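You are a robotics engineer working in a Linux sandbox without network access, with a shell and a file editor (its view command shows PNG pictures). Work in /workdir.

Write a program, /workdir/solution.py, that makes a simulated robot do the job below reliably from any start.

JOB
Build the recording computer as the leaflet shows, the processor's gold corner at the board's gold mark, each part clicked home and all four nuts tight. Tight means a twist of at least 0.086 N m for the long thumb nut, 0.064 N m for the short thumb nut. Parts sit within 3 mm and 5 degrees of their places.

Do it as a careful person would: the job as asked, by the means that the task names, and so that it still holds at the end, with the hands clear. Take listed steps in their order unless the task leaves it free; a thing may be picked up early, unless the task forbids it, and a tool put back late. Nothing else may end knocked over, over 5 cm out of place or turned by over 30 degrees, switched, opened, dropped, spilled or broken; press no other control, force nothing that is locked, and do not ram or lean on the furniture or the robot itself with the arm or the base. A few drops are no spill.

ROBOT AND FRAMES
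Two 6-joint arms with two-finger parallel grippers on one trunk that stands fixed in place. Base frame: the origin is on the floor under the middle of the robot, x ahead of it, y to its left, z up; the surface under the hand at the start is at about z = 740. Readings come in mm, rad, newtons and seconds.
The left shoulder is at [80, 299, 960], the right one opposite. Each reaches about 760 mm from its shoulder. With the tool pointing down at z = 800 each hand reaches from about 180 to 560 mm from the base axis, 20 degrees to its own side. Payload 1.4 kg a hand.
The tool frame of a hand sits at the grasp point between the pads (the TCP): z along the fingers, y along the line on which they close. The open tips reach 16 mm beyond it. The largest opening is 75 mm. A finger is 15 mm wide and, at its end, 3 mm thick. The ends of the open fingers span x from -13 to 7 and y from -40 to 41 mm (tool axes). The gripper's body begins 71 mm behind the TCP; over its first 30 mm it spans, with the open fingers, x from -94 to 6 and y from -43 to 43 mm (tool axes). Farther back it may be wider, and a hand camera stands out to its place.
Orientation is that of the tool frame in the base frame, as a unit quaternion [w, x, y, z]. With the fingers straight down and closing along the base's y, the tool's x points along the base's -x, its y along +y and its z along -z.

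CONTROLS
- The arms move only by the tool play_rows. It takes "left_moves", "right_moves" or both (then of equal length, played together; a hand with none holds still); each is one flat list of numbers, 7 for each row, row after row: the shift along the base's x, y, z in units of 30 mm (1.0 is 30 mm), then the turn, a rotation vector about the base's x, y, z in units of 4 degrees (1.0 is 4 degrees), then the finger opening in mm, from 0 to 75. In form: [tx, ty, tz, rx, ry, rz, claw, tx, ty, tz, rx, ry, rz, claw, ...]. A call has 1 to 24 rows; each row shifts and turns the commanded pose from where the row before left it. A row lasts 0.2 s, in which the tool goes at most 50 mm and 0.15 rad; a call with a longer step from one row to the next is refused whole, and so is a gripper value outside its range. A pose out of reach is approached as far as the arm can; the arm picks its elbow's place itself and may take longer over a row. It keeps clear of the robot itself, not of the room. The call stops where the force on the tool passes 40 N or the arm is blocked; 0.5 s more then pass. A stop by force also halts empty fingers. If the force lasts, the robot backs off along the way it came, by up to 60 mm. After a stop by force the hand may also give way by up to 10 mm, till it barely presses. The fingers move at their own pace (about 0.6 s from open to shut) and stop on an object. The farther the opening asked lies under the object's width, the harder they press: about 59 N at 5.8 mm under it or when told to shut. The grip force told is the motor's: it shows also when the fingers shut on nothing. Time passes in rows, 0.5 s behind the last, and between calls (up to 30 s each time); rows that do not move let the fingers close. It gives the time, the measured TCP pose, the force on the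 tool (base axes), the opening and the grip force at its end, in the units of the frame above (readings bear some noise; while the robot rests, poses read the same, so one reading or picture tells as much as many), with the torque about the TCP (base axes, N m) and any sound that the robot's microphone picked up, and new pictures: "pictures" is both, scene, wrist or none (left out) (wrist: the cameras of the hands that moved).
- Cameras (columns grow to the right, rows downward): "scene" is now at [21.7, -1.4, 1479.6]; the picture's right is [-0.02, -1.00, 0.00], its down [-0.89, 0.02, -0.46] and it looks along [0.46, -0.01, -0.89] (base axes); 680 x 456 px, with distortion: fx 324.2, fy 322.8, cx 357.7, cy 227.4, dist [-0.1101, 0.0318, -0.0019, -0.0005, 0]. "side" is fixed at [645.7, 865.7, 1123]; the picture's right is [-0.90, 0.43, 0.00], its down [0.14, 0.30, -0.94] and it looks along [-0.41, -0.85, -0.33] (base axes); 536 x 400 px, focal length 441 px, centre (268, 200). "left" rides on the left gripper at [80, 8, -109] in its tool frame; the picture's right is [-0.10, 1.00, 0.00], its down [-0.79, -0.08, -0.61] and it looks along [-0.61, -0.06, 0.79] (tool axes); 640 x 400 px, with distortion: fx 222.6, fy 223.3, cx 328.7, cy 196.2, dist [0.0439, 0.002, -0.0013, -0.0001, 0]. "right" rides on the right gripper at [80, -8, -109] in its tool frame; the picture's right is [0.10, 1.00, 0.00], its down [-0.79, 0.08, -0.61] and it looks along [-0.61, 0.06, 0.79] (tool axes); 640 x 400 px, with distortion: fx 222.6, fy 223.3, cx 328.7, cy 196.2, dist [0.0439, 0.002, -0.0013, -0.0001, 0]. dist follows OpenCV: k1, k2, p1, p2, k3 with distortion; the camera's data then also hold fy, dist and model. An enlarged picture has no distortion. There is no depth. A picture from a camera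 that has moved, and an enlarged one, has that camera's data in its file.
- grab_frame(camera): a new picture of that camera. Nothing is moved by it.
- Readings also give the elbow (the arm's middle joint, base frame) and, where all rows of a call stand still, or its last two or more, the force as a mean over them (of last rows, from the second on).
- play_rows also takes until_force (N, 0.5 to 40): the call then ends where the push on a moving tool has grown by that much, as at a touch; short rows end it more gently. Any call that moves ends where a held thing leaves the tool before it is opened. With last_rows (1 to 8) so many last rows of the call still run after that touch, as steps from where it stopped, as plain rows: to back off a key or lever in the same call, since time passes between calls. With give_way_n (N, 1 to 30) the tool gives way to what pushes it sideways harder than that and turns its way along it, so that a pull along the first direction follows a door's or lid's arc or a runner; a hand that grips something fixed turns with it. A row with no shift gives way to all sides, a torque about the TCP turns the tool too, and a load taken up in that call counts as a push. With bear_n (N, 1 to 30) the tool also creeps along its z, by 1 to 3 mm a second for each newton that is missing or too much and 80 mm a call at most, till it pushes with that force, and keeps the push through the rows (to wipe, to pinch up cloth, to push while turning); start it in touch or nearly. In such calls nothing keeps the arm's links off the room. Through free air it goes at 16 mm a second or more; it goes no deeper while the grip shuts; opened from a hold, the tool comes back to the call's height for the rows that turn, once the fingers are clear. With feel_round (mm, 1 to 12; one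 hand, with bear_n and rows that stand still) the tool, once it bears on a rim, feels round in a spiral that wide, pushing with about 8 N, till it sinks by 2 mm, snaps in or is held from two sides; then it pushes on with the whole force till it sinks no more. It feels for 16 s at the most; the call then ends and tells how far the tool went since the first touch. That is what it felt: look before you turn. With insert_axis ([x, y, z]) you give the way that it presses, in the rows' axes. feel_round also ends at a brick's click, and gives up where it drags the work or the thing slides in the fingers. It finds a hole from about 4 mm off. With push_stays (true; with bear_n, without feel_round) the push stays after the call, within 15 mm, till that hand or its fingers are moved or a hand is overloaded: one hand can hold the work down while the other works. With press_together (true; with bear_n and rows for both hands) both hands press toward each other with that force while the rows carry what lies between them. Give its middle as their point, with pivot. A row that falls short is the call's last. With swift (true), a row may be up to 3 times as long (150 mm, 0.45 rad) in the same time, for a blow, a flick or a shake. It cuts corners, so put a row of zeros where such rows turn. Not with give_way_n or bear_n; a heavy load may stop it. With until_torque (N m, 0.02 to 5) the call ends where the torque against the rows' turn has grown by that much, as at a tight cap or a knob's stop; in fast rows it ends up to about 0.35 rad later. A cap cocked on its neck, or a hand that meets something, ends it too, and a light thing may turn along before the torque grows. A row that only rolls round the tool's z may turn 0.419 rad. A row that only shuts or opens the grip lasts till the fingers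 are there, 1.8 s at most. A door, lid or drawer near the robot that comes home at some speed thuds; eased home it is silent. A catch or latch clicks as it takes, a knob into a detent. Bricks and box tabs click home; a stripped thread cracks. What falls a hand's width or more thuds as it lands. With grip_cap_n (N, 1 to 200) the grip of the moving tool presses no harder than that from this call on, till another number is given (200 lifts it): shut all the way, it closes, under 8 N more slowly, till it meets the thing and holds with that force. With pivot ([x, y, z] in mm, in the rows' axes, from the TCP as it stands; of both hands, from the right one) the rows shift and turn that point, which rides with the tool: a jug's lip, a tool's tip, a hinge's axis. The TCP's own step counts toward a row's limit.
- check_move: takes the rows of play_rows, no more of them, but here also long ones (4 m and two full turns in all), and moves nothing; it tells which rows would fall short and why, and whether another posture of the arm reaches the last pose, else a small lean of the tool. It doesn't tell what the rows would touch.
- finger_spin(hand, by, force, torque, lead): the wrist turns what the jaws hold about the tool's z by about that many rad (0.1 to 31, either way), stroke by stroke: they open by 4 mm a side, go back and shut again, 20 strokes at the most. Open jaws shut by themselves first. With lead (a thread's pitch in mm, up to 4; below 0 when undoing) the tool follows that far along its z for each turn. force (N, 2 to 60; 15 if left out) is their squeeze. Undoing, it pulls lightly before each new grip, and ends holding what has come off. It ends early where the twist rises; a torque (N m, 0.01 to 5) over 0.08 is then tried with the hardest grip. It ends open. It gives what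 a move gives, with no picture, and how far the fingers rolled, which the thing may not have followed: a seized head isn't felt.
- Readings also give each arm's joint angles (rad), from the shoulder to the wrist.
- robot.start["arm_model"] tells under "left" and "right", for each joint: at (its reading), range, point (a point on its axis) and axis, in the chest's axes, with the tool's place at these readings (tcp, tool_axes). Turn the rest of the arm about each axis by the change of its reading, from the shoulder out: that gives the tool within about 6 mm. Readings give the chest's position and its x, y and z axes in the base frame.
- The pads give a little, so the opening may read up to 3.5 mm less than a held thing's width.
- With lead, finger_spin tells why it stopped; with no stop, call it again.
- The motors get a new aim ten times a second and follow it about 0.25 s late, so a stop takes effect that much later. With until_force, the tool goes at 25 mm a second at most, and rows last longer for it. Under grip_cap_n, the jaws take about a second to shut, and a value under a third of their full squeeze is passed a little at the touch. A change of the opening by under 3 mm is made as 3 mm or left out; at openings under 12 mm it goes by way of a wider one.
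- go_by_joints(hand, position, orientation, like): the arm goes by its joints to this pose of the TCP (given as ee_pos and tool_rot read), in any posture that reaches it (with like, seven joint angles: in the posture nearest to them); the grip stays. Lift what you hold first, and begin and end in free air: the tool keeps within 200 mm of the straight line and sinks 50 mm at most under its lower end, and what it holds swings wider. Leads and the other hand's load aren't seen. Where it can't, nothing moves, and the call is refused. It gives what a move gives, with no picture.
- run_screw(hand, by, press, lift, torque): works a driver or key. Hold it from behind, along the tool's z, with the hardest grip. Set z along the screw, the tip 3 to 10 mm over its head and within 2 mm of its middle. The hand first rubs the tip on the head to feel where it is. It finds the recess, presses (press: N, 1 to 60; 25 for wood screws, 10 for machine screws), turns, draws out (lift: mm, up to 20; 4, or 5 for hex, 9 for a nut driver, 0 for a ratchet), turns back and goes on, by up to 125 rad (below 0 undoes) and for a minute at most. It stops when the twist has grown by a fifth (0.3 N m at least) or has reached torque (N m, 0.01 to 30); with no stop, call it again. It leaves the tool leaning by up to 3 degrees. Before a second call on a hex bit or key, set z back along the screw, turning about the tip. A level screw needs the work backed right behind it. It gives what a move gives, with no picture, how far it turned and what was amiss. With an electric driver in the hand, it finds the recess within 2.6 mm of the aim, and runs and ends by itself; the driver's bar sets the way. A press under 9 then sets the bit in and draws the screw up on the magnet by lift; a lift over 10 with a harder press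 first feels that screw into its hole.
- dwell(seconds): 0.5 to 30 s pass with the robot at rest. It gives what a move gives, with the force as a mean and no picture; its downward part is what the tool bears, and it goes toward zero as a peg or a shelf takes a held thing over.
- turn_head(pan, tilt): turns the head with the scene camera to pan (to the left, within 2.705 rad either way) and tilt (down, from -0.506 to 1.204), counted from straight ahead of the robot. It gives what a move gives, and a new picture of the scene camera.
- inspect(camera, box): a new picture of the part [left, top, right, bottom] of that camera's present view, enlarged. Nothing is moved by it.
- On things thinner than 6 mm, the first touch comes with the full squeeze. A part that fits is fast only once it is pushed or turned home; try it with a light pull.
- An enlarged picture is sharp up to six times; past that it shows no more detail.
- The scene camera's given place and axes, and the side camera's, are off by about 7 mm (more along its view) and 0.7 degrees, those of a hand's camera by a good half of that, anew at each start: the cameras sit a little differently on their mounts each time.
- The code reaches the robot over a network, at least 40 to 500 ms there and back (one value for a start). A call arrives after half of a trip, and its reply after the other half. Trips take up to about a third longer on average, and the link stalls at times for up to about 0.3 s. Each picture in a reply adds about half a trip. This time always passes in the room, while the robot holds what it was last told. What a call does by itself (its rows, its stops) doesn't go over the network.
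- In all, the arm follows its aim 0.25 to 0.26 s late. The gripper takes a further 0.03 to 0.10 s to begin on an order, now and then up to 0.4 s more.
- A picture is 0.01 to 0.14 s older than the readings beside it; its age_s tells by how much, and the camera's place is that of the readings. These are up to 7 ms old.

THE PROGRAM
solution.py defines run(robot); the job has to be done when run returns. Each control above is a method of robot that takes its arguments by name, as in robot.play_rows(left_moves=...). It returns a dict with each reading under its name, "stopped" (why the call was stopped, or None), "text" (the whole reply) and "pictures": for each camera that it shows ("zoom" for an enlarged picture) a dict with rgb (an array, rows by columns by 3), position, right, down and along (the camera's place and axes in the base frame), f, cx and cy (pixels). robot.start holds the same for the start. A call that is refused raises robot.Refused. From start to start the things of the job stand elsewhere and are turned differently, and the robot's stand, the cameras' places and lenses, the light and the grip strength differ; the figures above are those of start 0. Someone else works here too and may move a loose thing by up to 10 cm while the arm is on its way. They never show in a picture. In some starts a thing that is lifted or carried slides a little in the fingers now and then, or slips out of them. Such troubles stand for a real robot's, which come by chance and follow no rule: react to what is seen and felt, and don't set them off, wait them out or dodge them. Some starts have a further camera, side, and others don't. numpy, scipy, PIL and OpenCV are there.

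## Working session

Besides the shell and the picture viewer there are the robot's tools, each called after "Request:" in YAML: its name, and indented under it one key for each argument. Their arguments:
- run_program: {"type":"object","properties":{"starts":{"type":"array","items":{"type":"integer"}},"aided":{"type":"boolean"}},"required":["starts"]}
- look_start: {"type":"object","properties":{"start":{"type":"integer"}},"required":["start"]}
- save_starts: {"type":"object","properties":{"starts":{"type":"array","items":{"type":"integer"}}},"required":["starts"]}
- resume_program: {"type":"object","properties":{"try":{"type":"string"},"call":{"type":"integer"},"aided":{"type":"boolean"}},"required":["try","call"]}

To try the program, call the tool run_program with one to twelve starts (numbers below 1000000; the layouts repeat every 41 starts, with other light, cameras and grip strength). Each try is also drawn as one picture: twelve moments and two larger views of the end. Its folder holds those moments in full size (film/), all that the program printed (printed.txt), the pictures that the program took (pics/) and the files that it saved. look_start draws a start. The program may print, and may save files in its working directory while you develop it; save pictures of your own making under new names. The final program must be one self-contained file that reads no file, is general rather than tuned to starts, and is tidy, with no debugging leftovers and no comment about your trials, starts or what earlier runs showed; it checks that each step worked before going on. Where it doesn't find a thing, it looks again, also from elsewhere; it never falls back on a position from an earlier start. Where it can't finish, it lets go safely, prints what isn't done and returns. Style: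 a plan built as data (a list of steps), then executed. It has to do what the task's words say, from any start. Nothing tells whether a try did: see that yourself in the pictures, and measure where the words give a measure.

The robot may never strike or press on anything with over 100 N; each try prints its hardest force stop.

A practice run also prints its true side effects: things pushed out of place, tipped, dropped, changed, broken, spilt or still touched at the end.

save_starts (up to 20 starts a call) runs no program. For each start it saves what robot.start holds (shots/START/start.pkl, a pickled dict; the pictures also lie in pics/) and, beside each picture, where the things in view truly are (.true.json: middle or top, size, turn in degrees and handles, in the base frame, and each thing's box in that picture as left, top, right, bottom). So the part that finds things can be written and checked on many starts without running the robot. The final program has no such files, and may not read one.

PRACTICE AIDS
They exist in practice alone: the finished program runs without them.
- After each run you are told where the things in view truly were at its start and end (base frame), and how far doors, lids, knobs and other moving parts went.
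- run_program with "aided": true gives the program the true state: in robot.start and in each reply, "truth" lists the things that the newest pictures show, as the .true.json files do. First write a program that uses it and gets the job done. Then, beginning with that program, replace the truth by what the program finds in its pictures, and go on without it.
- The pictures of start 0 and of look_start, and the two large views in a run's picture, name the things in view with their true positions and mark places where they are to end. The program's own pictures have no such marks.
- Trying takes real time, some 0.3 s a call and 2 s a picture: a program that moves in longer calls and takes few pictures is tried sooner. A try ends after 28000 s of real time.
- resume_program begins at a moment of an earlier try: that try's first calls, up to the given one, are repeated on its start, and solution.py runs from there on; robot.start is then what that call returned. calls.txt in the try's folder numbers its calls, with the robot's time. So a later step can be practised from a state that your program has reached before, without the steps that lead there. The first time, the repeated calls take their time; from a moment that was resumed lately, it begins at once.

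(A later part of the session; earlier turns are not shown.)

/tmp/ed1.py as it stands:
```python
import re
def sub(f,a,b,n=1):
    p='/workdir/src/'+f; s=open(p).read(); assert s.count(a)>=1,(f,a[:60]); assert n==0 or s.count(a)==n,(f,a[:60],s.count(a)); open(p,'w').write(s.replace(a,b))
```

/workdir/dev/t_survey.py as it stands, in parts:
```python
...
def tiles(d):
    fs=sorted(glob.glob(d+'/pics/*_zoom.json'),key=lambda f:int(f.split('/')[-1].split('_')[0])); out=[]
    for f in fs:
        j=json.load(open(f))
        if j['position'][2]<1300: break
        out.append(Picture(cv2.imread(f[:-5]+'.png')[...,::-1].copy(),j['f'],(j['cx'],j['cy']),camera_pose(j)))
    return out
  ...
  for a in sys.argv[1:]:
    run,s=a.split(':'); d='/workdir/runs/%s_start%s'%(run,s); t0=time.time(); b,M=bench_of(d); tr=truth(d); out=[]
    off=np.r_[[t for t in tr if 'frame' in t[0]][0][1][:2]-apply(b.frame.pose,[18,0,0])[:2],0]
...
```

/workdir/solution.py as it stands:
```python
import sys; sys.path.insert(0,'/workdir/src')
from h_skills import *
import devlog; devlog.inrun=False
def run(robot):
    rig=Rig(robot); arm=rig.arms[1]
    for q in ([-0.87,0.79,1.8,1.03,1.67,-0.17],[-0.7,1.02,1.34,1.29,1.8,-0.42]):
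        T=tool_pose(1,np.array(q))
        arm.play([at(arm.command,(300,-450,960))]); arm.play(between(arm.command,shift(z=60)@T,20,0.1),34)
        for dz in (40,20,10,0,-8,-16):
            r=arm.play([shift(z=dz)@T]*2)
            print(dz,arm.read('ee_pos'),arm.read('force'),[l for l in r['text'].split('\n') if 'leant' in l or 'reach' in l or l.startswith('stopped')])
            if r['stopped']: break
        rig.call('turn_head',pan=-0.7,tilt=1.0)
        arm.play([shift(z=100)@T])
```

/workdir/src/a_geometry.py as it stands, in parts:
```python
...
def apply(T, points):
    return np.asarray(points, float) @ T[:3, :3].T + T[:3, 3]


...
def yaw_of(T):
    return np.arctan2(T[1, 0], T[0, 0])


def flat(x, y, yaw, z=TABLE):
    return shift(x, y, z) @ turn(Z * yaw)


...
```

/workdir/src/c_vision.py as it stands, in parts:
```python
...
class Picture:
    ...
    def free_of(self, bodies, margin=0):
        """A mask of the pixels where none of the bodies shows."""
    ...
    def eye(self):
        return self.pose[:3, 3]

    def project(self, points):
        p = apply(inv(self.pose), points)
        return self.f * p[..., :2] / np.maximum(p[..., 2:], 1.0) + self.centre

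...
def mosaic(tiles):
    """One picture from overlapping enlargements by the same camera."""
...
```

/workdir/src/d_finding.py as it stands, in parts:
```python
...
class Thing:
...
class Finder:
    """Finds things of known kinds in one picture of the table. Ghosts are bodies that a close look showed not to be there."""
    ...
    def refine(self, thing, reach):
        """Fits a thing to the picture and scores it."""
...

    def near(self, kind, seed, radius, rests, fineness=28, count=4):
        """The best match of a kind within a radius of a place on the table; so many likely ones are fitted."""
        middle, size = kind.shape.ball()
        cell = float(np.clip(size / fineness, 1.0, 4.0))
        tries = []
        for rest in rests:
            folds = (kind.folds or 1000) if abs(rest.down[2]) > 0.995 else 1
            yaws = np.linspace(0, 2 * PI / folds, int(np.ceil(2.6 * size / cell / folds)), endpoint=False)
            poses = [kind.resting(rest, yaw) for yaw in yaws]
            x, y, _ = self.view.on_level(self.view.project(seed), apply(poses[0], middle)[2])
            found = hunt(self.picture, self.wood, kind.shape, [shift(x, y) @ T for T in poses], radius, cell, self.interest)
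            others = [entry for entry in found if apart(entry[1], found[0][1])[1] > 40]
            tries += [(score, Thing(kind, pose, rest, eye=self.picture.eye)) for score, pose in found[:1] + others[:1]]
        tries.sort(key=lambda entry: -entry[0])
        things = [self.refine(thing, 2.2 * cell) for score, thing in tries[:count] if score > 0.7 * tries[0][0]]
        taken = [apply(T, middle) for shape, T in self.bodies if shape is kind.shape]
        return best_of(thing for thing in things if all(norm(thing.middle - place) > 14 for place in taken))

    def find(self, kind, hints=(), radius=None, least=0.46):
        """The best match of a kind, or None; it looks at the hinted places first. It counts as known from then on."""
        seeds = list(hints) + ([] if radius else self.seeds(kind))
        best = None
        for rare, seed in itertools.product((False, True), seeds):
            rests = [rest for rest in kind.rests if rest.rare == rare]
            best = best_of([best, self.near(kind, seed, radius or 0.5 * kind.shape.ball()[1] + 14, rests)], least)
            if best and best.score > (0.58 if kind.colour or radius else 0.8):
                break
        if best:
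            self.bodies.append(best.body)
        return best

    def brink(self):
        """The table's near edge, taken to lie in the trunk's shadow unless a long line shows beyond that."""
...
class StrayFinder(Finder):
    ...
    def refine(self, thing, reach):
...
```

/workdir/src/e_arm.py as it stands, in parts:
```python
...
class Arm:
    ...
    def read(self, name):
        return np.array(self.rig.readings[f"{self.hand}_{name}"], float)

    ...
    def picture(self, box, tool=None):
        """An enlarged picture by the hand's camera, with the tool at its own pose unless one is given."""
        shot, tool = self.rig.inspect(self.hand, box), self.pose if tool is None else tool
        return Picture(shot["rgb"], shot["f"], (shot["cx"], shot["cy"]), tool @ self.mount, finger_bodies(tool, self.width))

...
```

View /workdir/v/s.png

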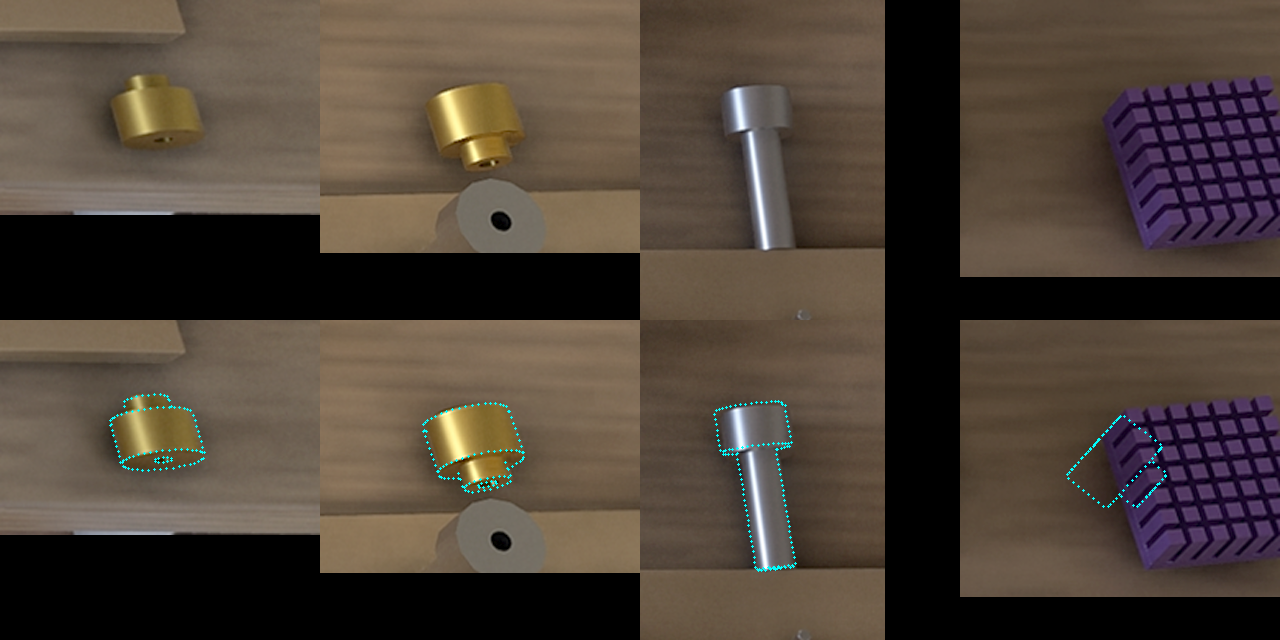

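```bash
cd /workdir; cat > /tmp/e4.py <<'E'
exec(open('/tmp/ed1.py').read())
sub('d_finding.py','''            tries += [(score, Thing(kind, pose, rest, eye=self.picture.eye)) for score, pose in found[:1] + others[:1]]
        tries.sort(key=lambda entry: -entry[0])
        things = [self.refine(thing, 2.2 * cell) for score, thing in tries[:count] if score > 0.7 * tries[0][0]]
''','''            tries += [(share * score, Thing(kind, pose, rest, eye=self.picture.eye))
                      for share, (score, pose) in zip((1, 0.85), found[:1] + others[:1])]
        tries.sort(key=lambda entry: -entry[0])
        things = [self.refine(thing, 2.2 * cell) for score, thing in tries[:count] if score > 0.55 * tries[0][0]]
''')
sub('d_finding.py','fineness=28, count=4','fineness=28, count=8')
sub('d_finding.py','''0.58 if kind.colour or radius else 0.8)''','''0.58 if kind.colour or radius else 0.7)''')
E
python /tmp/e4.py; cd dev; (python t_survey.py 035:13 035:11 035:9 035:12 035:17 035:8 035:10 035:14 035:15 035:16 > /tmp/a.txt 2>&1 &  O=2 python t_survey.py 035:18 035:19 030:0 030:1 030:2 030:3 030:4 030:5 030:6 > /tmp/b.txt 2>&1; wait); cat /tmp/a.txt /tmp/b.txt | cut -c1-200; for r in 035_start11 035_start12 030_start3; do head -3 ../runs/$r/truth.txt | tr ';' '\n' | grep "short" | sort -u | tr '\n' ';'; echo; done
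```

```text
13 16s [] long nut 0.73, long nut 0.76
11 22s ['short nut'] long nut 0.76, long nut 0.80
9 25s [] long nut 0.79, long nut 0.75
12 64s ['graphics card', 'sound card', 'short nut'] long nut 0.79, long nut 0.88, card rack 0.26
17 69s ['graphics card', 'sound card'] long nut 0.78, long nut 0.80, card rack 0.29
8 19s [] long nut 0.76, long nut 0.73
10 20s [] long nut 0.77, long nut 0.88, pin board 0.37
14 21s [] long nut 0.81, long nut 0.75
15 19s [] long nut 0.75, long nut 0.80
16 21s [] long nut 0.80, long nut 0.73
18 18s [] long nut 0.84, long nut 0.82
19 20s [] sound card 0.58 ERR(9,83/90 at [544. 452. 741.]), long nut 0.79, long nut 0.85
0 40s ['sound card'] long nut 0.81, long nut 0.79
1 19s [] long nut 0.83, long nut 0.81
2 23s [] long nut 0.82, long nut 0.79, pin board 0.27
3 26s ['short nut'] long nut 0.74, long nut 0.77
4 20s [] long nut 0.86, long nut 0.83
5 35s [] long nut 0.81, long nut 0.83, card rack 0.45
6 25s [] long nut 0.79, long nut 0.51
 short thumb nut [184.0, -397.0, 758.0] y-95.0 t0; short thumb nut [382.0, -417.0, 748.0] y20.0 t0;
 short thumb nut [266.0, -363.0, 748.0] y-81.0 t0;
 short thumb nut [276.0, -246.0, 758.0] y-58.0 t0;
```

```bash
cd /workdir/dev; cat > t_brink.py <<'E'
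from t_survey import *
import d_finding
d_finding.LOG=lambda *a: print(*a,end=' | ')
ims=[]
for a in sys.argv[1:]:
    run,s=a.split(':'); d='/workdir/runs/%s_start%s'%(run,s); t=tiles(d); M=mosaic(t); M.screens=[(TRUNK,np.eye(4))]
    f=Finder(M,[]); fr=f.find(FRAME); B=flat(*fr.pose[:2,3],yaw_of(fr.pose)); M.pose=B@inv(fr.pose)@M.pose
    f=Finder(M,[(FRAME.shape,B)]); print(s,end=' '); th=f.brink(); print()
    v=f.view; im=(255*(v.rgb/255.)**.7).astype(np.uint8); free=v.free_of(v.screens,4); im[(cv2.morphologyEx(free,cv2.MORPH_GRADIENT,np.ones((2,2)))>0)]=(255,0,0)
    for u in v.project(apply(th.pose,np.outer(np.arange(-650,700,20),Y))): cv2.circle(im,tuple(int(k) for k in u),1,(0,255,255),-1)
    im=np.ascontiguousarray(np.rot90(im[:,:100])); cv2.putText(im,s,(4,14),0,0.5,(255,255,0),1); ims.append(im)
ims+=[0*ims[0]]*(len(ims)%2); cv2.imwrite('/workdir/v/s.png',np.vstack([np.hstack(ims[i:i+2]) for i in range(0,len(ims),2)])[...,::-1])
E
python t_brink.py 035:12 035:17 030:0 035:19 035:11 030:3 035:9 035:10 035:14 035:15 035:16 030:6 | tr '\n' ' '
```

```text
12   brink 0.40 244.0 |  17   brink 0.41 262.0 |  0   brink 0.37 246.0 |  19   brink 0.41 184.0 |  11   brink 0.79 202.0 |  3   brink 0.30 184.0 |  9   brink 0.81 200.0 |  10   brink 0.30 258.0 |  14   brink 0.58 278.0 |  15   brink 0.42 200.0 |  16   brink 0.42 196.0 |  6   brink 0.55 196.0 |  
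```

View /workdir/v/s.png

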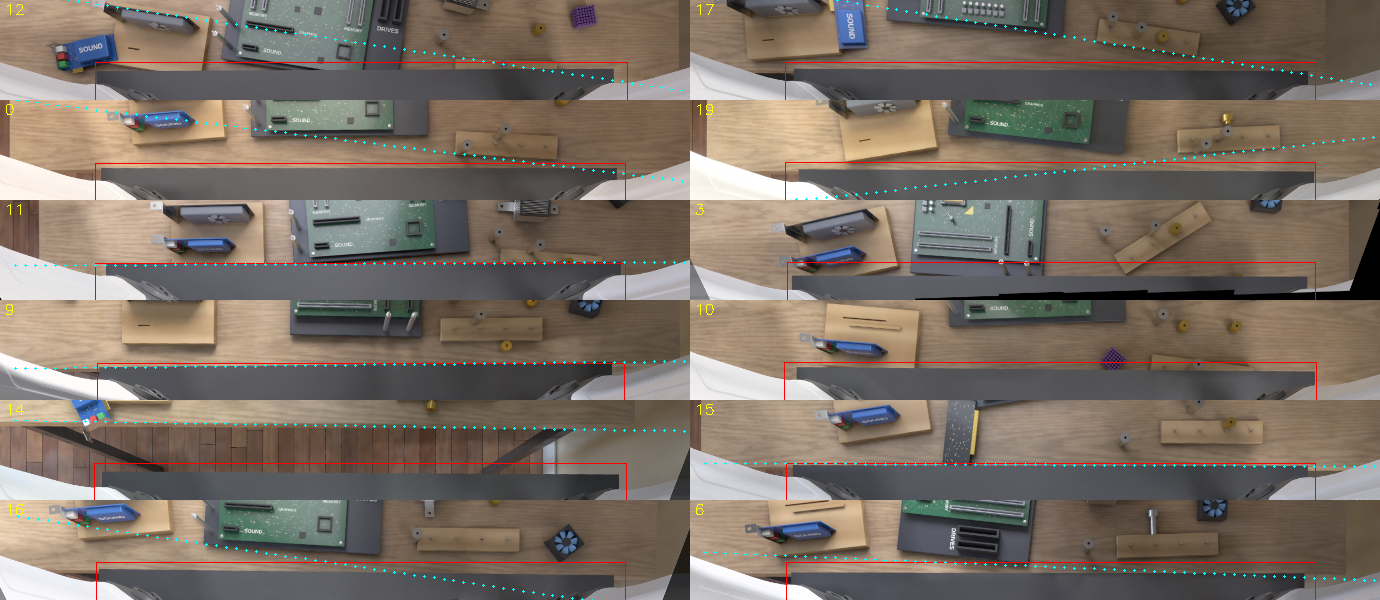

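```bash
cd /workdir && wc -l src/*.py && cat /tmp/ed1.py && cat build.py
```

```text
   259 src/a_geometry.py
   309 src/b_models.py
   454 src/c_vision.py
   251 src/d_finding.py
    51 src/devlog.py
   351 src/e_arm.py
   249 src/f_bench.py
   299 src/g_planning.py
   422 src/h_skills.py
    91 src/i_job.py
  2736 total
import re
def sub(f,a,b,n=1):
    p='/workdir/src/'+f; s=open(p).read(); assert s.count(a)>=1,(f,a[:60]); assert n==0 or s.count(a)==n,(f,a[:60],s.count(a)); open(p,'w').write(s.replace(a,b))
"""python build.py dev|final"""
import sys,glob,re
if sys.argv[1]=='dev':
    import shutil,time,os
    d='/workdir/snap/%d'%time.time(); shutil.copytree('/workdir/src',d,ignore=shutil.ignore_patterns('__pycache__'))
    open('/workdir/solution.py','w').write("import sys; sys.path.insert(0,'%s')\nfrom i_job import *\n"%d)
else:
    parts=[]
    for f in sorted(glob.glob('/workdir/src/[a-i]_*.py')):
        lines=[]
        for l in open(f).read().split('\n'):
            if re.match(r'from [a-i]_\w+ import \*',l) or l.endswith('# dev') or re.match(r'\s*(LOG|SHOT|MARK)\(',l): continue
            lines.append(l.replace('# final: ',''))
        parts.append('\n'.join(lines).strip('\n'))
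    head=open('/workdir/src/header.txt').read()
    open(sys.argv[2] if len(sys.argv)>2 else '/workdir/solution.py','w').write(head+'\n\n\n'.join(parts)+'\n')
```

```bash
cd /workdir && cat src/header.txt src/a_geometry.py src/b_models.py
```

```text
"""Builds the recording computer with two arms.

The head's camera surveys the table. The hands' cameras find their own poses from the grain of the table and the
board, which corrects the arms' readings, and they find the parts by fitting their shapes to the edges in close-ups.
A planner picks the arm and the grasps for each part. PLAN, at the end, lists the steps in the leaflet's order.
"""
import copy
import functools
import itertools
import math
from collections import Counter
from dataclasses import dataclass

import cv2
import numpy as np
from scipy.sparse.csgraph import dijkstra
from scipy.spatial import ConvexHull
from scipy.spatial.transform import Rotation

TABLE = 740.0
HANDS = {"left": -1, "right": 1}
X, Y, Z = np.eye(3)
PI = np.pi
rad = np.radians
norm = np.linalg.norm
cv2.setNumThreads(1)
from devlog import *  # dev


class Trouble(Exception):
    """A move or a step did not work as planned."""


class Astray(Trouble):
    """Something is not where it was taken to be."""


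# ---------------------------------------------------------------- poses (4 x 4, mm)

def shift(x=0.0, y=0.0, z=0.0):
    T = np.eye(4)
    T[:3, 3] = x, y, z
    return T


def turn(vector):
    T = np.eye(4)
    T[:3, :3] = cv2.Rodrigues(np.array(vector, float))[0]
    return T


def turn_of(T):
    return Rotation.from_matrix(T[:3, :3]).as_rotvec()


def at(T, point):
    """The pose T, moved to a point."""
    T = T.copy()
    T[:3, 3] = point
    return T


def axes(x, y, z, point=(0, 0, 0)):
    T = shift(*point)
    T[:3, :3] = np.array([x, y, z], float).T
    return T


def inv(T):
    return axes(*T[:3, :3], -T[:3, 3] @ T[:3, :3])


def apply(T, points):
    return np.asarray(points, float) @ T[:3, :3].T + T[:3, 3]


def nudged(T, step):
    """T turned about its own origin by step[:3] and shifted by step[3:], in the outer axes."""
    return at(turn(step[:3]) @ T, T[:3, 3] + step[3:])


def about(point, T):
    """The move T, made about a point."""
    return shift(*point) @ T @ shift(*-np.asarray(point))


def step_to(A, B):
    return np.r_[turn_of(B @ inv(A)), B[:3, 3] - A[:3, 3]]


def apart(A, B):
    """Distance in mm and angle in degrees between two poses."""
    step = step_to(A, B)
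    return norm(step[3:]), np.degrees(norm(step[:3]))


def unit(v):
    return v / np.maximum(norm(v, axis=-1, keepdims=True), 1e-9)


def yaw_of(T):
    return np.arctan2(T[1, 0], T[0, 0])


def flat(x, y, yaw, z=TABLE):
    return shift(x, y, z) @ turn(Z * yaw)


def downward(yaw, tilt=0.0, point=(0, 0, 0)):
    """A tool that points down, tipped forward by a tilt."""
    return at(turn(Z * yaw) @ turn(Y * (PI - tilt)), point)


def swing(a, b):
    """The least turn that takes direction a to direction b."""
    return turn(unit(np.cross(a, b)) * np.arccos(np.clip(unit(a) @ unit(b), -1, 1)))


# ---------------------------------------------------------------- shapes

class Shape:
    """Convex solids for sight and clearance, edges for fitting, and coloured spots for telling things apart.

    A row of edges holds a point, a direction, a weight by length for searching, and a more even one for fitting.
    """

    def __init__(self, spacing=2.5):
        self.spacing = spacing
        self.solids = []
        self.corners = []
        self.rollers = []
        self.wire = np.zeros((0, 3))
        self.edges = np.zeros((0, 8))
        self.spots = {}

    def _along(self, a, b, least=1):
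        count = max(least, int(round(norm(b - a) / self.spacing)))
        return a + np.outer((np.arange(count) + 0.5) / count, b - a)

    def line(self, a, b, weight=1.0):
        a, b = np.array(a, float), np.array(b, float)
        if weight:
            length = norm(b - a)
            points = self._along(a, b, min(4, math.ceil(length)))
            weights = weight * np.array([length / self.spacing, 4 * min(length, length ** 0.4 * 2) ** 0.7]) / len(points)
            self.edges = np.vstack([self.edges, [np.r_[p, unit(b - a), weights] for p in points]])
        return self

    def loop(self, corners, weight=1.0):
        for a, b in zip(corners, np.roll(corners, 1, axis=0)):
            self.line(a, b, weight)
        return self

    def rect(self, xs, ys, z, weight=1.0):
        return self.loop([(xs[i], ys[j], z) for i, j in ((0, 0), (1, 0), (1, 1), (0, 1))], weight)

    def ring(self, x, y, z, radius, weight=1.0):
        count = max(12, int(2 * PI * radius / self.spacing))
        a = np.arange(count) * 2 * PI / count
        points = np.c_[x + radius * np.cos(a), y + radius * np.sin(a), np.full(count, z)]
        tangents = np.c_[-np.sin(a), np.cos(a), 0 * a]
        if weight:
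            weights = np.tile([weight, weight * 20 * radius ** 0.4 / count], (count, 1))
            self.edges = np.vstack([self.edges, np.c_[points, tangents, weights]])
        return self

    def solid(self, corners):
        corners = np.array(corners, float)
        hull = ConvexHull(corners)
        middle = corners.mean(0)
        self.solids.append((np.unique(hull.equations.round(5), axis=0), middle, norm(corners - middle, axis=1).max()))
        self.corners.append(corners)
        wire = [corners[hull.vertices]]
        for face, others, plane in zip(hull.simplices, hull.neighbors, hull.equations):
            for k, other in enumerate(others):
                a, b = np.delete(face, k)
                if tuple(plane) < tuple(hull.equations[other]) and plane[:3] @ hull.equations[other][:3] < 0.99:
                    wire.append(self._along(corners[a], corners[b]))
        self.wire = np.vstack([self.wire] + wire)
        return self

    def box(self, xs, ys, zs, top=1.0, sides=1.0, foot=1.0):
        """A box; top, sides and foot weigh its edges in a fit."""
        self.solid(list(itertools.product(xs, ys, zs)))
        self.rect(xs, ys, zs[1], top).rect(xs, ys, zs[0], foot)
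        for x, y in itertools.product(xs, ys):
            self.line((x, y, zs[0]), (x, y, zs[1]), sides)
        return self

    def rod(self, x, y, radius, zs, top=1.0, sides=1.0, foot=1.0):
        a = np.arange(8) * PI / 4
        self.solid([(x + radius * np.cos(t), y + radius * np.sin(t), z) for t in a for z in zs])
        self.ring(x, y, zs[1], radius, top).ring(x, y, zs[0], radius, foot)
        if sides:
            self.rollers.append((self._along(np.array([x, y, zs[0]]), np.array([x, y, zs[1]])), radius, sides))
        return self

    def paint(self, colour, xs, ys, zs, count=5):
        grid = [np.linspace(*span, count) if np.ndim(span) else [span] for span in (xs, ys, zs)]
        return self.dots(colour, list(itertools.product(*grid)))

    def dots(self, colour, points):
        self.spots[colour] = np.vstack([self.spots.get(colour, np.zeros((0, 3))), points])
        return self

    def outline(self, eye):
        """Edge points, their directions and weights as seen from an eye, with the flanks of rods."""
        rows = [self.edges]
        for axis, radius, weight in self.rollers:
            aside = unit(np.cross(Z, eye - axis[0])) * radius
            rows += [np.c_[axis + s * aside, np.tile(np.r_[Z, weight, weight * 5 / len(axis) ** 0.6], (len(axis), 1))] for s in (1, -1)]
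        return np.vstack(rows)

    def hides(self, eye, points, margin=-0.1):
        """Which points lie behind or in the shape, grown by a margin, as seen from an eye."""
        hidden = np.zeros(len(points), bool)
        length = norm(points - eye, axis=1)
        ways = (points - eye) / np.maximum(length, 1e-6)[:, None]
        for planes, middle, size in self.solids:
            depth = np.clip(ways @ (middle - eye), 0, length)
            near = np.flatnonzero(~hidden & (norm(eye + ways * depth[:, None] - middle, axis=1) < size + 2 * abs(margin)))
            if len(near):
                rate = ways[near] @ planes[:, :3].T
                rate[abs(rate) < 1e-9] = 1e-9
                meet = (margin - planes[:, :3] @ eye - planes[:, 3]) / rate
                enter = np.where(rate < 0, meet, 0).max(1)
                leave = np.where(rate > 0, meet, np.inf).min(1)
                hidden[near] = (enter < leave) & (enter < length[near] - 0.2)
        return hidden

    def distance(self, points, enough):
        """The least distance from points to the shape, exact only below `enough`."""
        least = enough
        for planes, middle, size in self.solids:
            near = points[((points - middle) ** 2).sum(1) < (size + max(least, 0)) ** 2]
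            if len(near):
                least = min(least, (near @ planes[:, :3].T + planes[:, 3]).max(1).min())
        return least

    def ball(self):
        if not hasattr(self, "_ball"):
            middle = (self.wire.max(0) + self.wire.min(0)) / 2
            self._ball = middle, norm(self.wire - middle, axis=1).max()
        return self._ball


def hidden(bodies, eye, points, margin=-0.1):
    """Which points are hidden by any of the bodies, given as (shape, pose)."""
    result = np.zeros(len(points), bool)
    for shape, T in bodies:
        back = inv(T)
        result |= shape.hides(apply(back, eye), apply(back, points), margin)
    return result


def clearance(movers, bodies, enough=12.0):
    """The least gap between two lists of bodies, exact only below `enough`."""
    least = enough
    for (a, A), (b, B) in itertools.product(movers, bodies):
        (middle_a, size_a), (middle_b, size_b) = a.ball(), b.ball()
        if norm(apply(A, middle_a) - apply(B, middle_b)) < size_a + size_b + least:
            T = inv(B) @ A
            least = b.distance(apply(T, a.wire), least)
            least = a.distance(apply(inv(T), b.wire), least)
    return least
from a_geometry import *


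# ---------------------------------------------------------------- the robot's own shapes

def pm(half, middle=0.0):
    return middle - half, middle + half


def finger_shape(side):
    """One finger, its inner face at y = 0."""
    shape = Shape(3.0)
    levels = ((16, -5, 3), (3, -17, 5.1), (-11, -33, 7.6), (-35, -72, 17), (-60, -100, 22))
    for pair in zip(levels, levels[1:]):
        shape.solid([(x, y, z) for z, back, thick in pair
                     for x, y in ((6.3, 0), (back, 0), (6.3, side * thick), (back, side * 0.6 * thick))])
    return shape


def finger_outline(opening):
    """The edges of both fingers that the hand's camera sees."""
    shape = Shape(1.0)
    outer = ((3.06, 14.4), (4.93, 3.9), (6.5, -5.1), (7.6, -11.1), (10.06, -17.1), (13.4, -25.1))
    inner = ((6.3, 16), (-4.6, 16), (-7.7, 12.9), (-16.7, 2.9), (-23, -7.1))
    for side in (1, -1):
        y = side * opening / 2
        for chain in ([(6.3, y + side * t, z) for t, z in outer], [(x, y, z) for x, z in inner]):
            for a, b in zip(chain, chain[1:]):
                shape.line(a, b)
        shape.line((6.3, y + side * 0.4, 16), (6.3, y + side * 2.4, 16), 4)
    return shape


FINGERS = {side: finger_shape(side) for side in (1, -1)}
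PALM = (Shape(8.0).box((-96, 8), pm(44), (-87, -58)).rod(-44, 0, 34, (-200, -85)).box((-94, -70), pm(16), (-118, -87))
        .box((-20, 70), pm(14), (-135, -115)).box((62, 100), pm(26), (-140, -104)))
WRIST_SHAPE = Shape(8.0).box(pm(45), pm(40), (-114, -29)).solid(
    [(x, 36 * np.cos(a), 36 * np.sin(a)) for x in (-102, -30) for a in (np.arange(8) + 0.5) * PI / 4])
FOREARM_SHAPE = Shape(15.0).rod(0, 0, 48, (-35, 280))
TRUNK = Shape(15.0).box((-100, 165), pm(432), (798, 866)).box((-100, 115), pm(250), (600, 800))
TABLE_TOP = Shape(400.0).box((0, 1200), pm(1000), (TABLE - 200, TABLE))


def finger_bodies(tool, opening):
    return [(shape, tool @ shift(y=side * opening / 2)) for side, shape in FINGERS.items()]


def hand_bodies(tool, opening):
    return finger_bodies(tool, opening) + [(PALM, tool)]


def lift_for(tool, body, way=Z):
    """How far the tool has to back off along a way for its fingertips to be clear of a body."""
    tips = apply(tool, [(6.3, 0, 16), (-5, 0, 16), (-17, 0, 3)])
    return max((apply(body[1], body[0].wire) @ way).max() - (tips @ way).min() + 4, 12)


# ---------------------------------------------------------------- the frame with its board; z = 0 is the table

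BOARD_TOP = 26.4
MEMORY_SLOTS = [(x, 41.8) for x in (-82, 82, -104, 104)]
STUDS = [(x, 50) for x in (-52, 52)]
POSTS = [(-141, -58.2), (-141, -103.1)]
BAYS = [(145, 30), (173, 30)]


def frame_shape():
    shape = Shape(4.0).box((-156, 192), pm(130), (8.6, 12.6), foot=0.3).box(pm(122), pm(122), (24.8, BOARD_TOP), foot=0.3)

    def socket(xs, ys, top):
        shape.box(xs, ys, (BOARD_TOP, top), foot=0.5)

    for x, y in MEMORY_SLOTS:
        socket(pm(3.47, x), pm(71, y), 32.4)
    socket((-110.5, -19.5), pm(4.04, -58), 37.4)
    socket((-110.5, -83), pm(4.04, -103), 37.4)
    socket(pm(14, 82), pm(14, -82), 31.4)
    socket(pm(23.5), pm(23.5, 50), 31.4)
    for x, y in itertools.product((-18.5, 18.5), (31.5, 68.5)):
        shape.box(pm(5, x), pm(5, y), (31.4, 34.4), 0, 0, 0)
    for x, y in STUDS:
        shape.rod(x, y, 3.6, (BOARD_TOP, 40), 0.3, 0.3, 0).rod(x, y, 2, (40, 57), 0.3, 0.3, 0)
    for x, y in POSTS:
        shape.rod(x, y, 4.6, (12.6, 91.3), 0.5, 0.3, 0).rod(x, y, 2, (91.3, 102), 0.5, 0.3, 0)
    for x, y in BAYS:
        shape.box(pm(8.1, x), pm(39.8, y), (12.6, 32.6))
    shape.box(pm(42), (84, 106), (BOARD_TOP, 37), 0, 0, 0)
    shape.paint("green", (-60, 60), (-115, -15), BOARD_TOP).paint("green", (-68, -30), (20, 80), BOARD_TOP, 3)
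    return shape.paint("grey", (128, 186), (-124, -50), 12.6).paint("grey", (-152, -130), (-30, 124), 12.6)


# ---------------------------------------------------------------- the parts; z = 0 is a part's lowest point

def processor_shape():
    shape = Shape(1.5).box(pm(20), pm(20), (0, 2), sides=0, foot=0.5).box(pm(19.1), pm(19.1), (2, 6.2), foot=0.3)
    shape.line((-5.1, -19.1, 6.2), (-19.1, -5.1, 6.2), 3)
    shape.dots("gold", [(x - 17, y - 17, 6.2) for x in (0, 2, 4, 6) for y in (0, 2, 4, 6) if x + y < 8])
    return shape.paint("grey", (-5, 16), (-5, 16), 6.2)


def heat_sink_shape():
    shape = Shape().box(pm(60), pm(9), (4, 7), sides=0, foot=0.3).box(pm(28), pm(28), (7, 36.1), top=0.3)
    shape.box(pm(28), pm(28), (36.1, 41.1), foot=0).rect(pm(25.3), pm(25.3), 41.1).box(pm(18), pm(18), (0, 4), 0, 0, 0)
    for x in (-52, 52):
        shape.ring(x, 0, 7, 2.7).paint("grey", pm(4, 0.8 * x), pm(6), 7, 3)
    return shape.paint("grey", pm(23), pm(23), 41.1)


def fan_shape():
    shape = Shape().box(pm(25), pm(25), (0, 20)).ring(0, 0, 20, 23.4, 0.5)
    shape.dots("blue", [(r * np.cos(a), r * np.sin(a), 20) for r in (12, 16, 19) for a in np.arange(16) * PI / 8])
    return shape.dots("grey", [(x, y, 20) for x in (-22, 22) for y in (-22, 22)] + [(0, 0, 20)])


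def chip_cooler_shape():
    shape = Shape(2.0).box(pm(18), pm(18), (5.4, 21)).box(pm(10), pm(10), (0, 5.4), 0, 0, 0)
    return shape.paint("purple", pm(16), pm(16), 21, 7)


def nut_shape(height, colour):
    shape = Shape(1.5).rod(0, 0, 10, (height - 12, height), 1, 0.5, 0.4).rod(0, 0, 5.5, (0, height - 12), 0, 0.4, 0.5)
    shape.ring(0, 0, height, 2.25, 1.5).ring(0, 0, 0, 2.25, 1.5)
    around = [(np.cos(a), np.sin(a)) for a in np.arange(12) * PI / 6]
    rings = ((7, height), (4.5, height), (4, 0), (10, height - 6), (5.5, 0.5 * (height - 12)), (8, height - 12))
    return shape.dots(colour, [(r * c, r * s, z) for r, z in rings for c, s in around])


def memory_shape():
    shape = Shape(3.0).box(pm(3.3), pm(65.2), (6.8, 38.8)).box(pm(0.8), pm(66.7), (0, 6.8), 0, 0.3, 0.3)
    shape.rect(pm(2.4), pm(60), 39).paint("grey", 0, pm(56), 39, 12)
    for x, ys in itertools.product((-3.3, 3.3), ((-61, -25), (25, 61))):
        shape.paint("red", x, ys, (16, 35), 4)
    return shape


def card_shape(length, tongue):
    """A card; x = 0 at the hole in its tab, y = 0 in its board."""
    shape = Shape(3.0).box((-7.8, 14.5), pm(8), (62.2, 63), 2, 0, 0).ring(0, 0, 63, 3).box((14.1, 15), (-14, 6.2), (9, 63))
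    return shape.box((15, length), pm(0.8), (9.2, 61.4), foot=0.7).box((32.7, tongue), pm(0.8), (0, 9.2), 0, 1, 1)


def graphics_shape():
    shape = card_shape(165, 119.3).box((43, 157), (-15.8, -0.8), (11, 58.5), 0.7, 0.7, 0.7)
    shape.paint("grey", (25, 158), 0.8, (15, 55), 7).paint("grey", (48, 152), -15.8, (15, 55), 7)
    return shape.paint("grey", (48, 152), (-12, -4), 58.5)


def sound_shape():
    shape = card_shape(127.6, 55.8).box((55.1, 118.4), (-11.5, -0.8), (14, 56.4), 0.6, 0.6, 0.6)
    shape.box((15, 29), (-10.9, -0.8), (13, 54), 0.4, 0.4, 0.4)
    shape.paint("blue", (25, 122), 0.8, (15, 55), 7).paint("blue", (58, 114), -11.5, (18, 51), 6)
    return shape.paint("blue", (58, 114), (-9, -3), 56.4)


def drive_shape():
    shape = Shape(3.0).box(pm(3.5), pm(35), (0, 100), foot=0.5)
    shape.loop([(-3.55, y, z) for y, z in ((-27.6, 39.5), (27.6, 39.5), (27.6, 88.5), (-27.6, 88.5))])
    for y in (-1, 1):
        shape.paint("orange", -3.5, pm(1.5, 24.5 * y), (43, 85), 4).paint("grey", -3.5, 31.5 * y, (30, 95))
    return shape.paint("orange", -3.5, pm(22), (42, 45), 4).paint("grey", 0, pm(30), 100, 8)


# ---------------------------------------------------------------- what else stands on the table

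def pin_board_shape():
    shape = Shape(4.0).box(pm(100), pm(22), (0, 10), foot=0.5)
    for x in (-75, -25, 25, 75):
        shape.rod(x, 0, 2, (10, 20), 0.2, 0, 0)
    return shape


def leaflet_shape(height):
    """The leaflet on its stand, up to a height."""
    lean = 0.27 * height
    shape = Shape(5.0).solid([(x, y, z) for y in pm(210) for x, z in ((0, 0), (lean, height), (2.2 * lean, 0))])
    shape.line((-0.2, -210, 1), (-0.2, 210, 1))
    for y in pm(210):
        shape.line((-0.2, y, 1), (lean - 0.2, y, height), 3)
    return shape.paint("grey", 1.2, pm(204), 5, 40)


def brink_shape():
    """The drop before the table's near edge, as a slab just under the table's top."""
    shape = Shape(100.0)
    for y in range(-750, 750, 150):
        shape.box((-150, 0), (y, y + 150), (-2, -1), 0, 0, 0)
    return shape


# ---------------------------------------------------------------- kinds of things

@dataclass(eq=False)
class Rest:
    """A way to lie: the side that points down, the height of what bears it, and how far it may stray from both."""
    down: np.ndarray
    height: float = 0.0
    degrees: float = 0.5
    mm: float = 0.5
    rare: bool = False
    level: tuple = (0, 0, 0)    # an axis about which it cannot lean


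@dataclass(eq=False)
class Grasp:
    pose: np.ndarray            # of the tool, in the part's frame
    width: float
    cost: float


def pinch(axis, width, points, cost=0.0):
    """Grasps that close along an axis at one of the points, the best point first, with the fingers at any angle."""
    first = np.roll(axis, 1)
    for point, sign, angle in itertools.product(points, (1, -1), rad(np.arange(0, 360, 15))):
        way = apply(turn(axis * angle), first)
        pose = axes(np.cross(sign * axis, way), sign * axis, way, point) @ shift(-0.7, 0, -12)
        yield Grasp(pose, width, cost + norm(np.subtract(point, points[0])) / 40)


@dataclass(eq=False)
class Kind:
    name: str
    shape: Shape
    colour: str                 # what gives it away in a picture
    folds: int                  # how many turns about its z leave it the same; 0 if it is round
    rests: list
    pinches: list = ()
    plug: tuple = (0, 0, 0)     # where it meets resistance as it is pushed home

    def resting(self, rest, yaw):
        """Its pose in that rest, with its middle over the origin."""
        T = turn(Z * yaw) @ (turn(Y * PI) if rest.down[2] > 0.99 else swing(rest.down, -Z))
        x, y, _ = apply(T, self.shape.ball()[0])
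        return shift(-x, -y, TABLE + rest.height - apply(T, self.shape.wire)[:, 2].min()) @ T

    def likenesses(self):
        """The turns that leave it the same."""
        return np.array([turn(Z * a) for a in np.linspace(0, 2 * PI, self.folds or 24, endpoint=False)])

    def leanings(self):
        """Rests all round, in which it may lean on something after a fall."""
        middle, wire = self.shape.ball()[0], self.shape.wire
        sector = 2 * PI / (self.folds or 1000)
        downs = [np.array([np.sin(a) * np.cos(b), np.sin(a) * np.sin(b), np.cos(a)]) for a in rad(np.arange(7.5, 180, 15))
                 for b in np.linspace(0, sector, math.ceil(sector * np.sin(a) / rad(18)), endpoint=False)]
        heights = [((wire - middle) @ down).max() for down in downs]
        return [Rest(down, 0, 12, 8, True) for down, height in zip(downs, heights) if height < min(heights) + 25]

    def grasps(self):
        """Its grasps in which nothing but the pads touches it."""
        body = [(self.shape, np.eye(4))]
        return [grasp for entry in self.pinches for grasp in pinch(*entry)
                if clearance(finger_bodies(grasp.pose, grasp.width + 2), body, 1) > 0
                and clearance([(PALM, grasp.pose)], body, 6) > 5]


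def block(name, length, width, height):
    return Kind(name, Shape(4.0).box(pm(length / 2), pm(width / 2), (0, height), foot=0.5), "", 2, [Rest(-Z)])


def tumbled(*downs):
    return [Rest(down, 0, 3, 3, True) for down in downs]


def nut_rests(side):
    return [Rest(down, height, degrees) for down, degrees in ((-Z, 0.5), (Z, 0.5), (side, 3)) for height in (0, 10)]


def upright(*heights):
    return [(0, 0, z) for z in heights]


CARD_RESTS = [Rest(-Z, 8, 2, level=Y)] + [Rest(side * Y, 0, 6, 6) for side in (1, -1)] + [
    Rest(unit(side * Y + lean * Z), 3, 8, 6, True) for side in (1, -1) for lean in (0.3, -0.3)]

FRAME = Kind("frame", frame_shape(), "green", 1, [Rest(-Z, 8.6 + dz, 0.3, 15) for dz in (0, -14, 14)])
LEAFLET_FOOT = Kind("leaflet", leaflet_shape(60), "", 1, [Rest(-Z)])
LEAFLET = Kind("leaflet", leaflet_shape(320), "", 1, [Rest(-Z)])
BRINK = Kind("table's edge", brink_shape(), "", 1, [Rest(-Z)])
PIN_BOARD = Kind("pin board", pin_board_shape(), "", 2, [Rest(-Z)])
MEMORY_RACK = block("memory rack", 132, 151, 14)
CARD_RACK = block("card rack", 170, 122, 16)
STAND = block("stand", 140, 90, 18)
PROCESSOR = Kind("processor", processor_shape(), "gold", 1, [Rest(-Z, 26), Rest(-Z, rare=True)] + tumbled(Z),
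                 [(axis, 40, upright(4.5, 6, 7.5, 0.8, -1.5)) for axis in (X, Y)])
HEAT_SINK = Kind("heat sink", heat_sink_shape(), "grey", 2, [Rest(-Z)] + tumbled(Z, Y),
                 [(axis, 56, upright(26, 33)) for axis in (X, Y)])
LONG_NUT = Kind("long nut", nut_shape(46, "grey"), "", 0, nut_rests(unit(X - 0.132 * Z)), [(Y, 20, upright(39))])
FAN = Kind("fan", fan_shape(), "blue", 4, [Rest(-Z)] + tumbled(X), [(X, 50, upright(12, 15, 6))])
MEMORY = Kind("memory stick", memory_shape(), "red", 2, [Rest(-Z, 6.5, 3, level=X)] + tumbled(X),
              [(X, 6.6, [(0, y, z) for y in (0, 14, 35, 55) for z in (26, 32)]),
               (Z, 39, [(x, y, 19.5) for x in (1.8, -1.8) for y in (35, 0, -35)], 1)])
CHIP_COOLER = Kind("chip cooler", chip_cooler_shape(), "purple", 4, [Rest(-Z)] + tumbled(X), [(X, 36, upright(12, 15, 8))])
GRAPHICS = Kind("graphics card", graphics_shape(), "grey", 1, CARD_RESTS,
                [(Y, 16.6, [(x, -7.5, z) for x, z in ((76, 44), (60, 44), (95, 44), (120, 44), (145, 35))]),
                 (Z, 61.4, [(x, y, 30.7) for x in (90, 65, 112) for y in (0, -4)], 0.3),
                 (Z, 47.5, [(x, -9.5, 34.75) for x in (90, 65, 120)], 0.3)], (76, 0, 0))
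SOUND = Kind("sound card", sound_shape(), "blue", 1, CARD_RESTS,
             [(Y, 12.3, [(x, -5.35, z) for x, z in ((64, 44), (80, 44), (105, 44), (64, 26), (105, 26))]),
              (Y, 1.6, [(42, 0, z) for z in (50, 56, 18)]),
              (Z, 52.2, [(x, y, 35.3) for x in (70, 100) for y in (0, -4)], 0.3),
              (Z, 61.4, [(44, -1, 30.7)], 0.3),
              (Z, 42.4, [(x, -8.5, 35.2) for x in (70, 100)], 0.5)], (44, 0, 0))
SHORT_NUT = Kind("short nut", nut_shape(17, "gold"), "gold", 0, nut_rests(X), [(Y, 20, upright(10, 12.5))])
DRIVE = Kind("drive", drive_shape(), "orange", 1, [Rest(-Z, 5, 2, level=X)] + tumbled(X, -X),
             [(X, 7, [(0, 0, 80), (0, 0, 90), (0, 20, 80), (0, -20, 80), (0, 20, 50), (0, -20, 50), (0, 0, 20)]),
              (Y, 70, upright(80, 92, 62, 45), 1.0), (Y, 70, [(x, 0, z) for x in (1.6, -1.6) for z in (50, 30, 70)], 1.0)])
```

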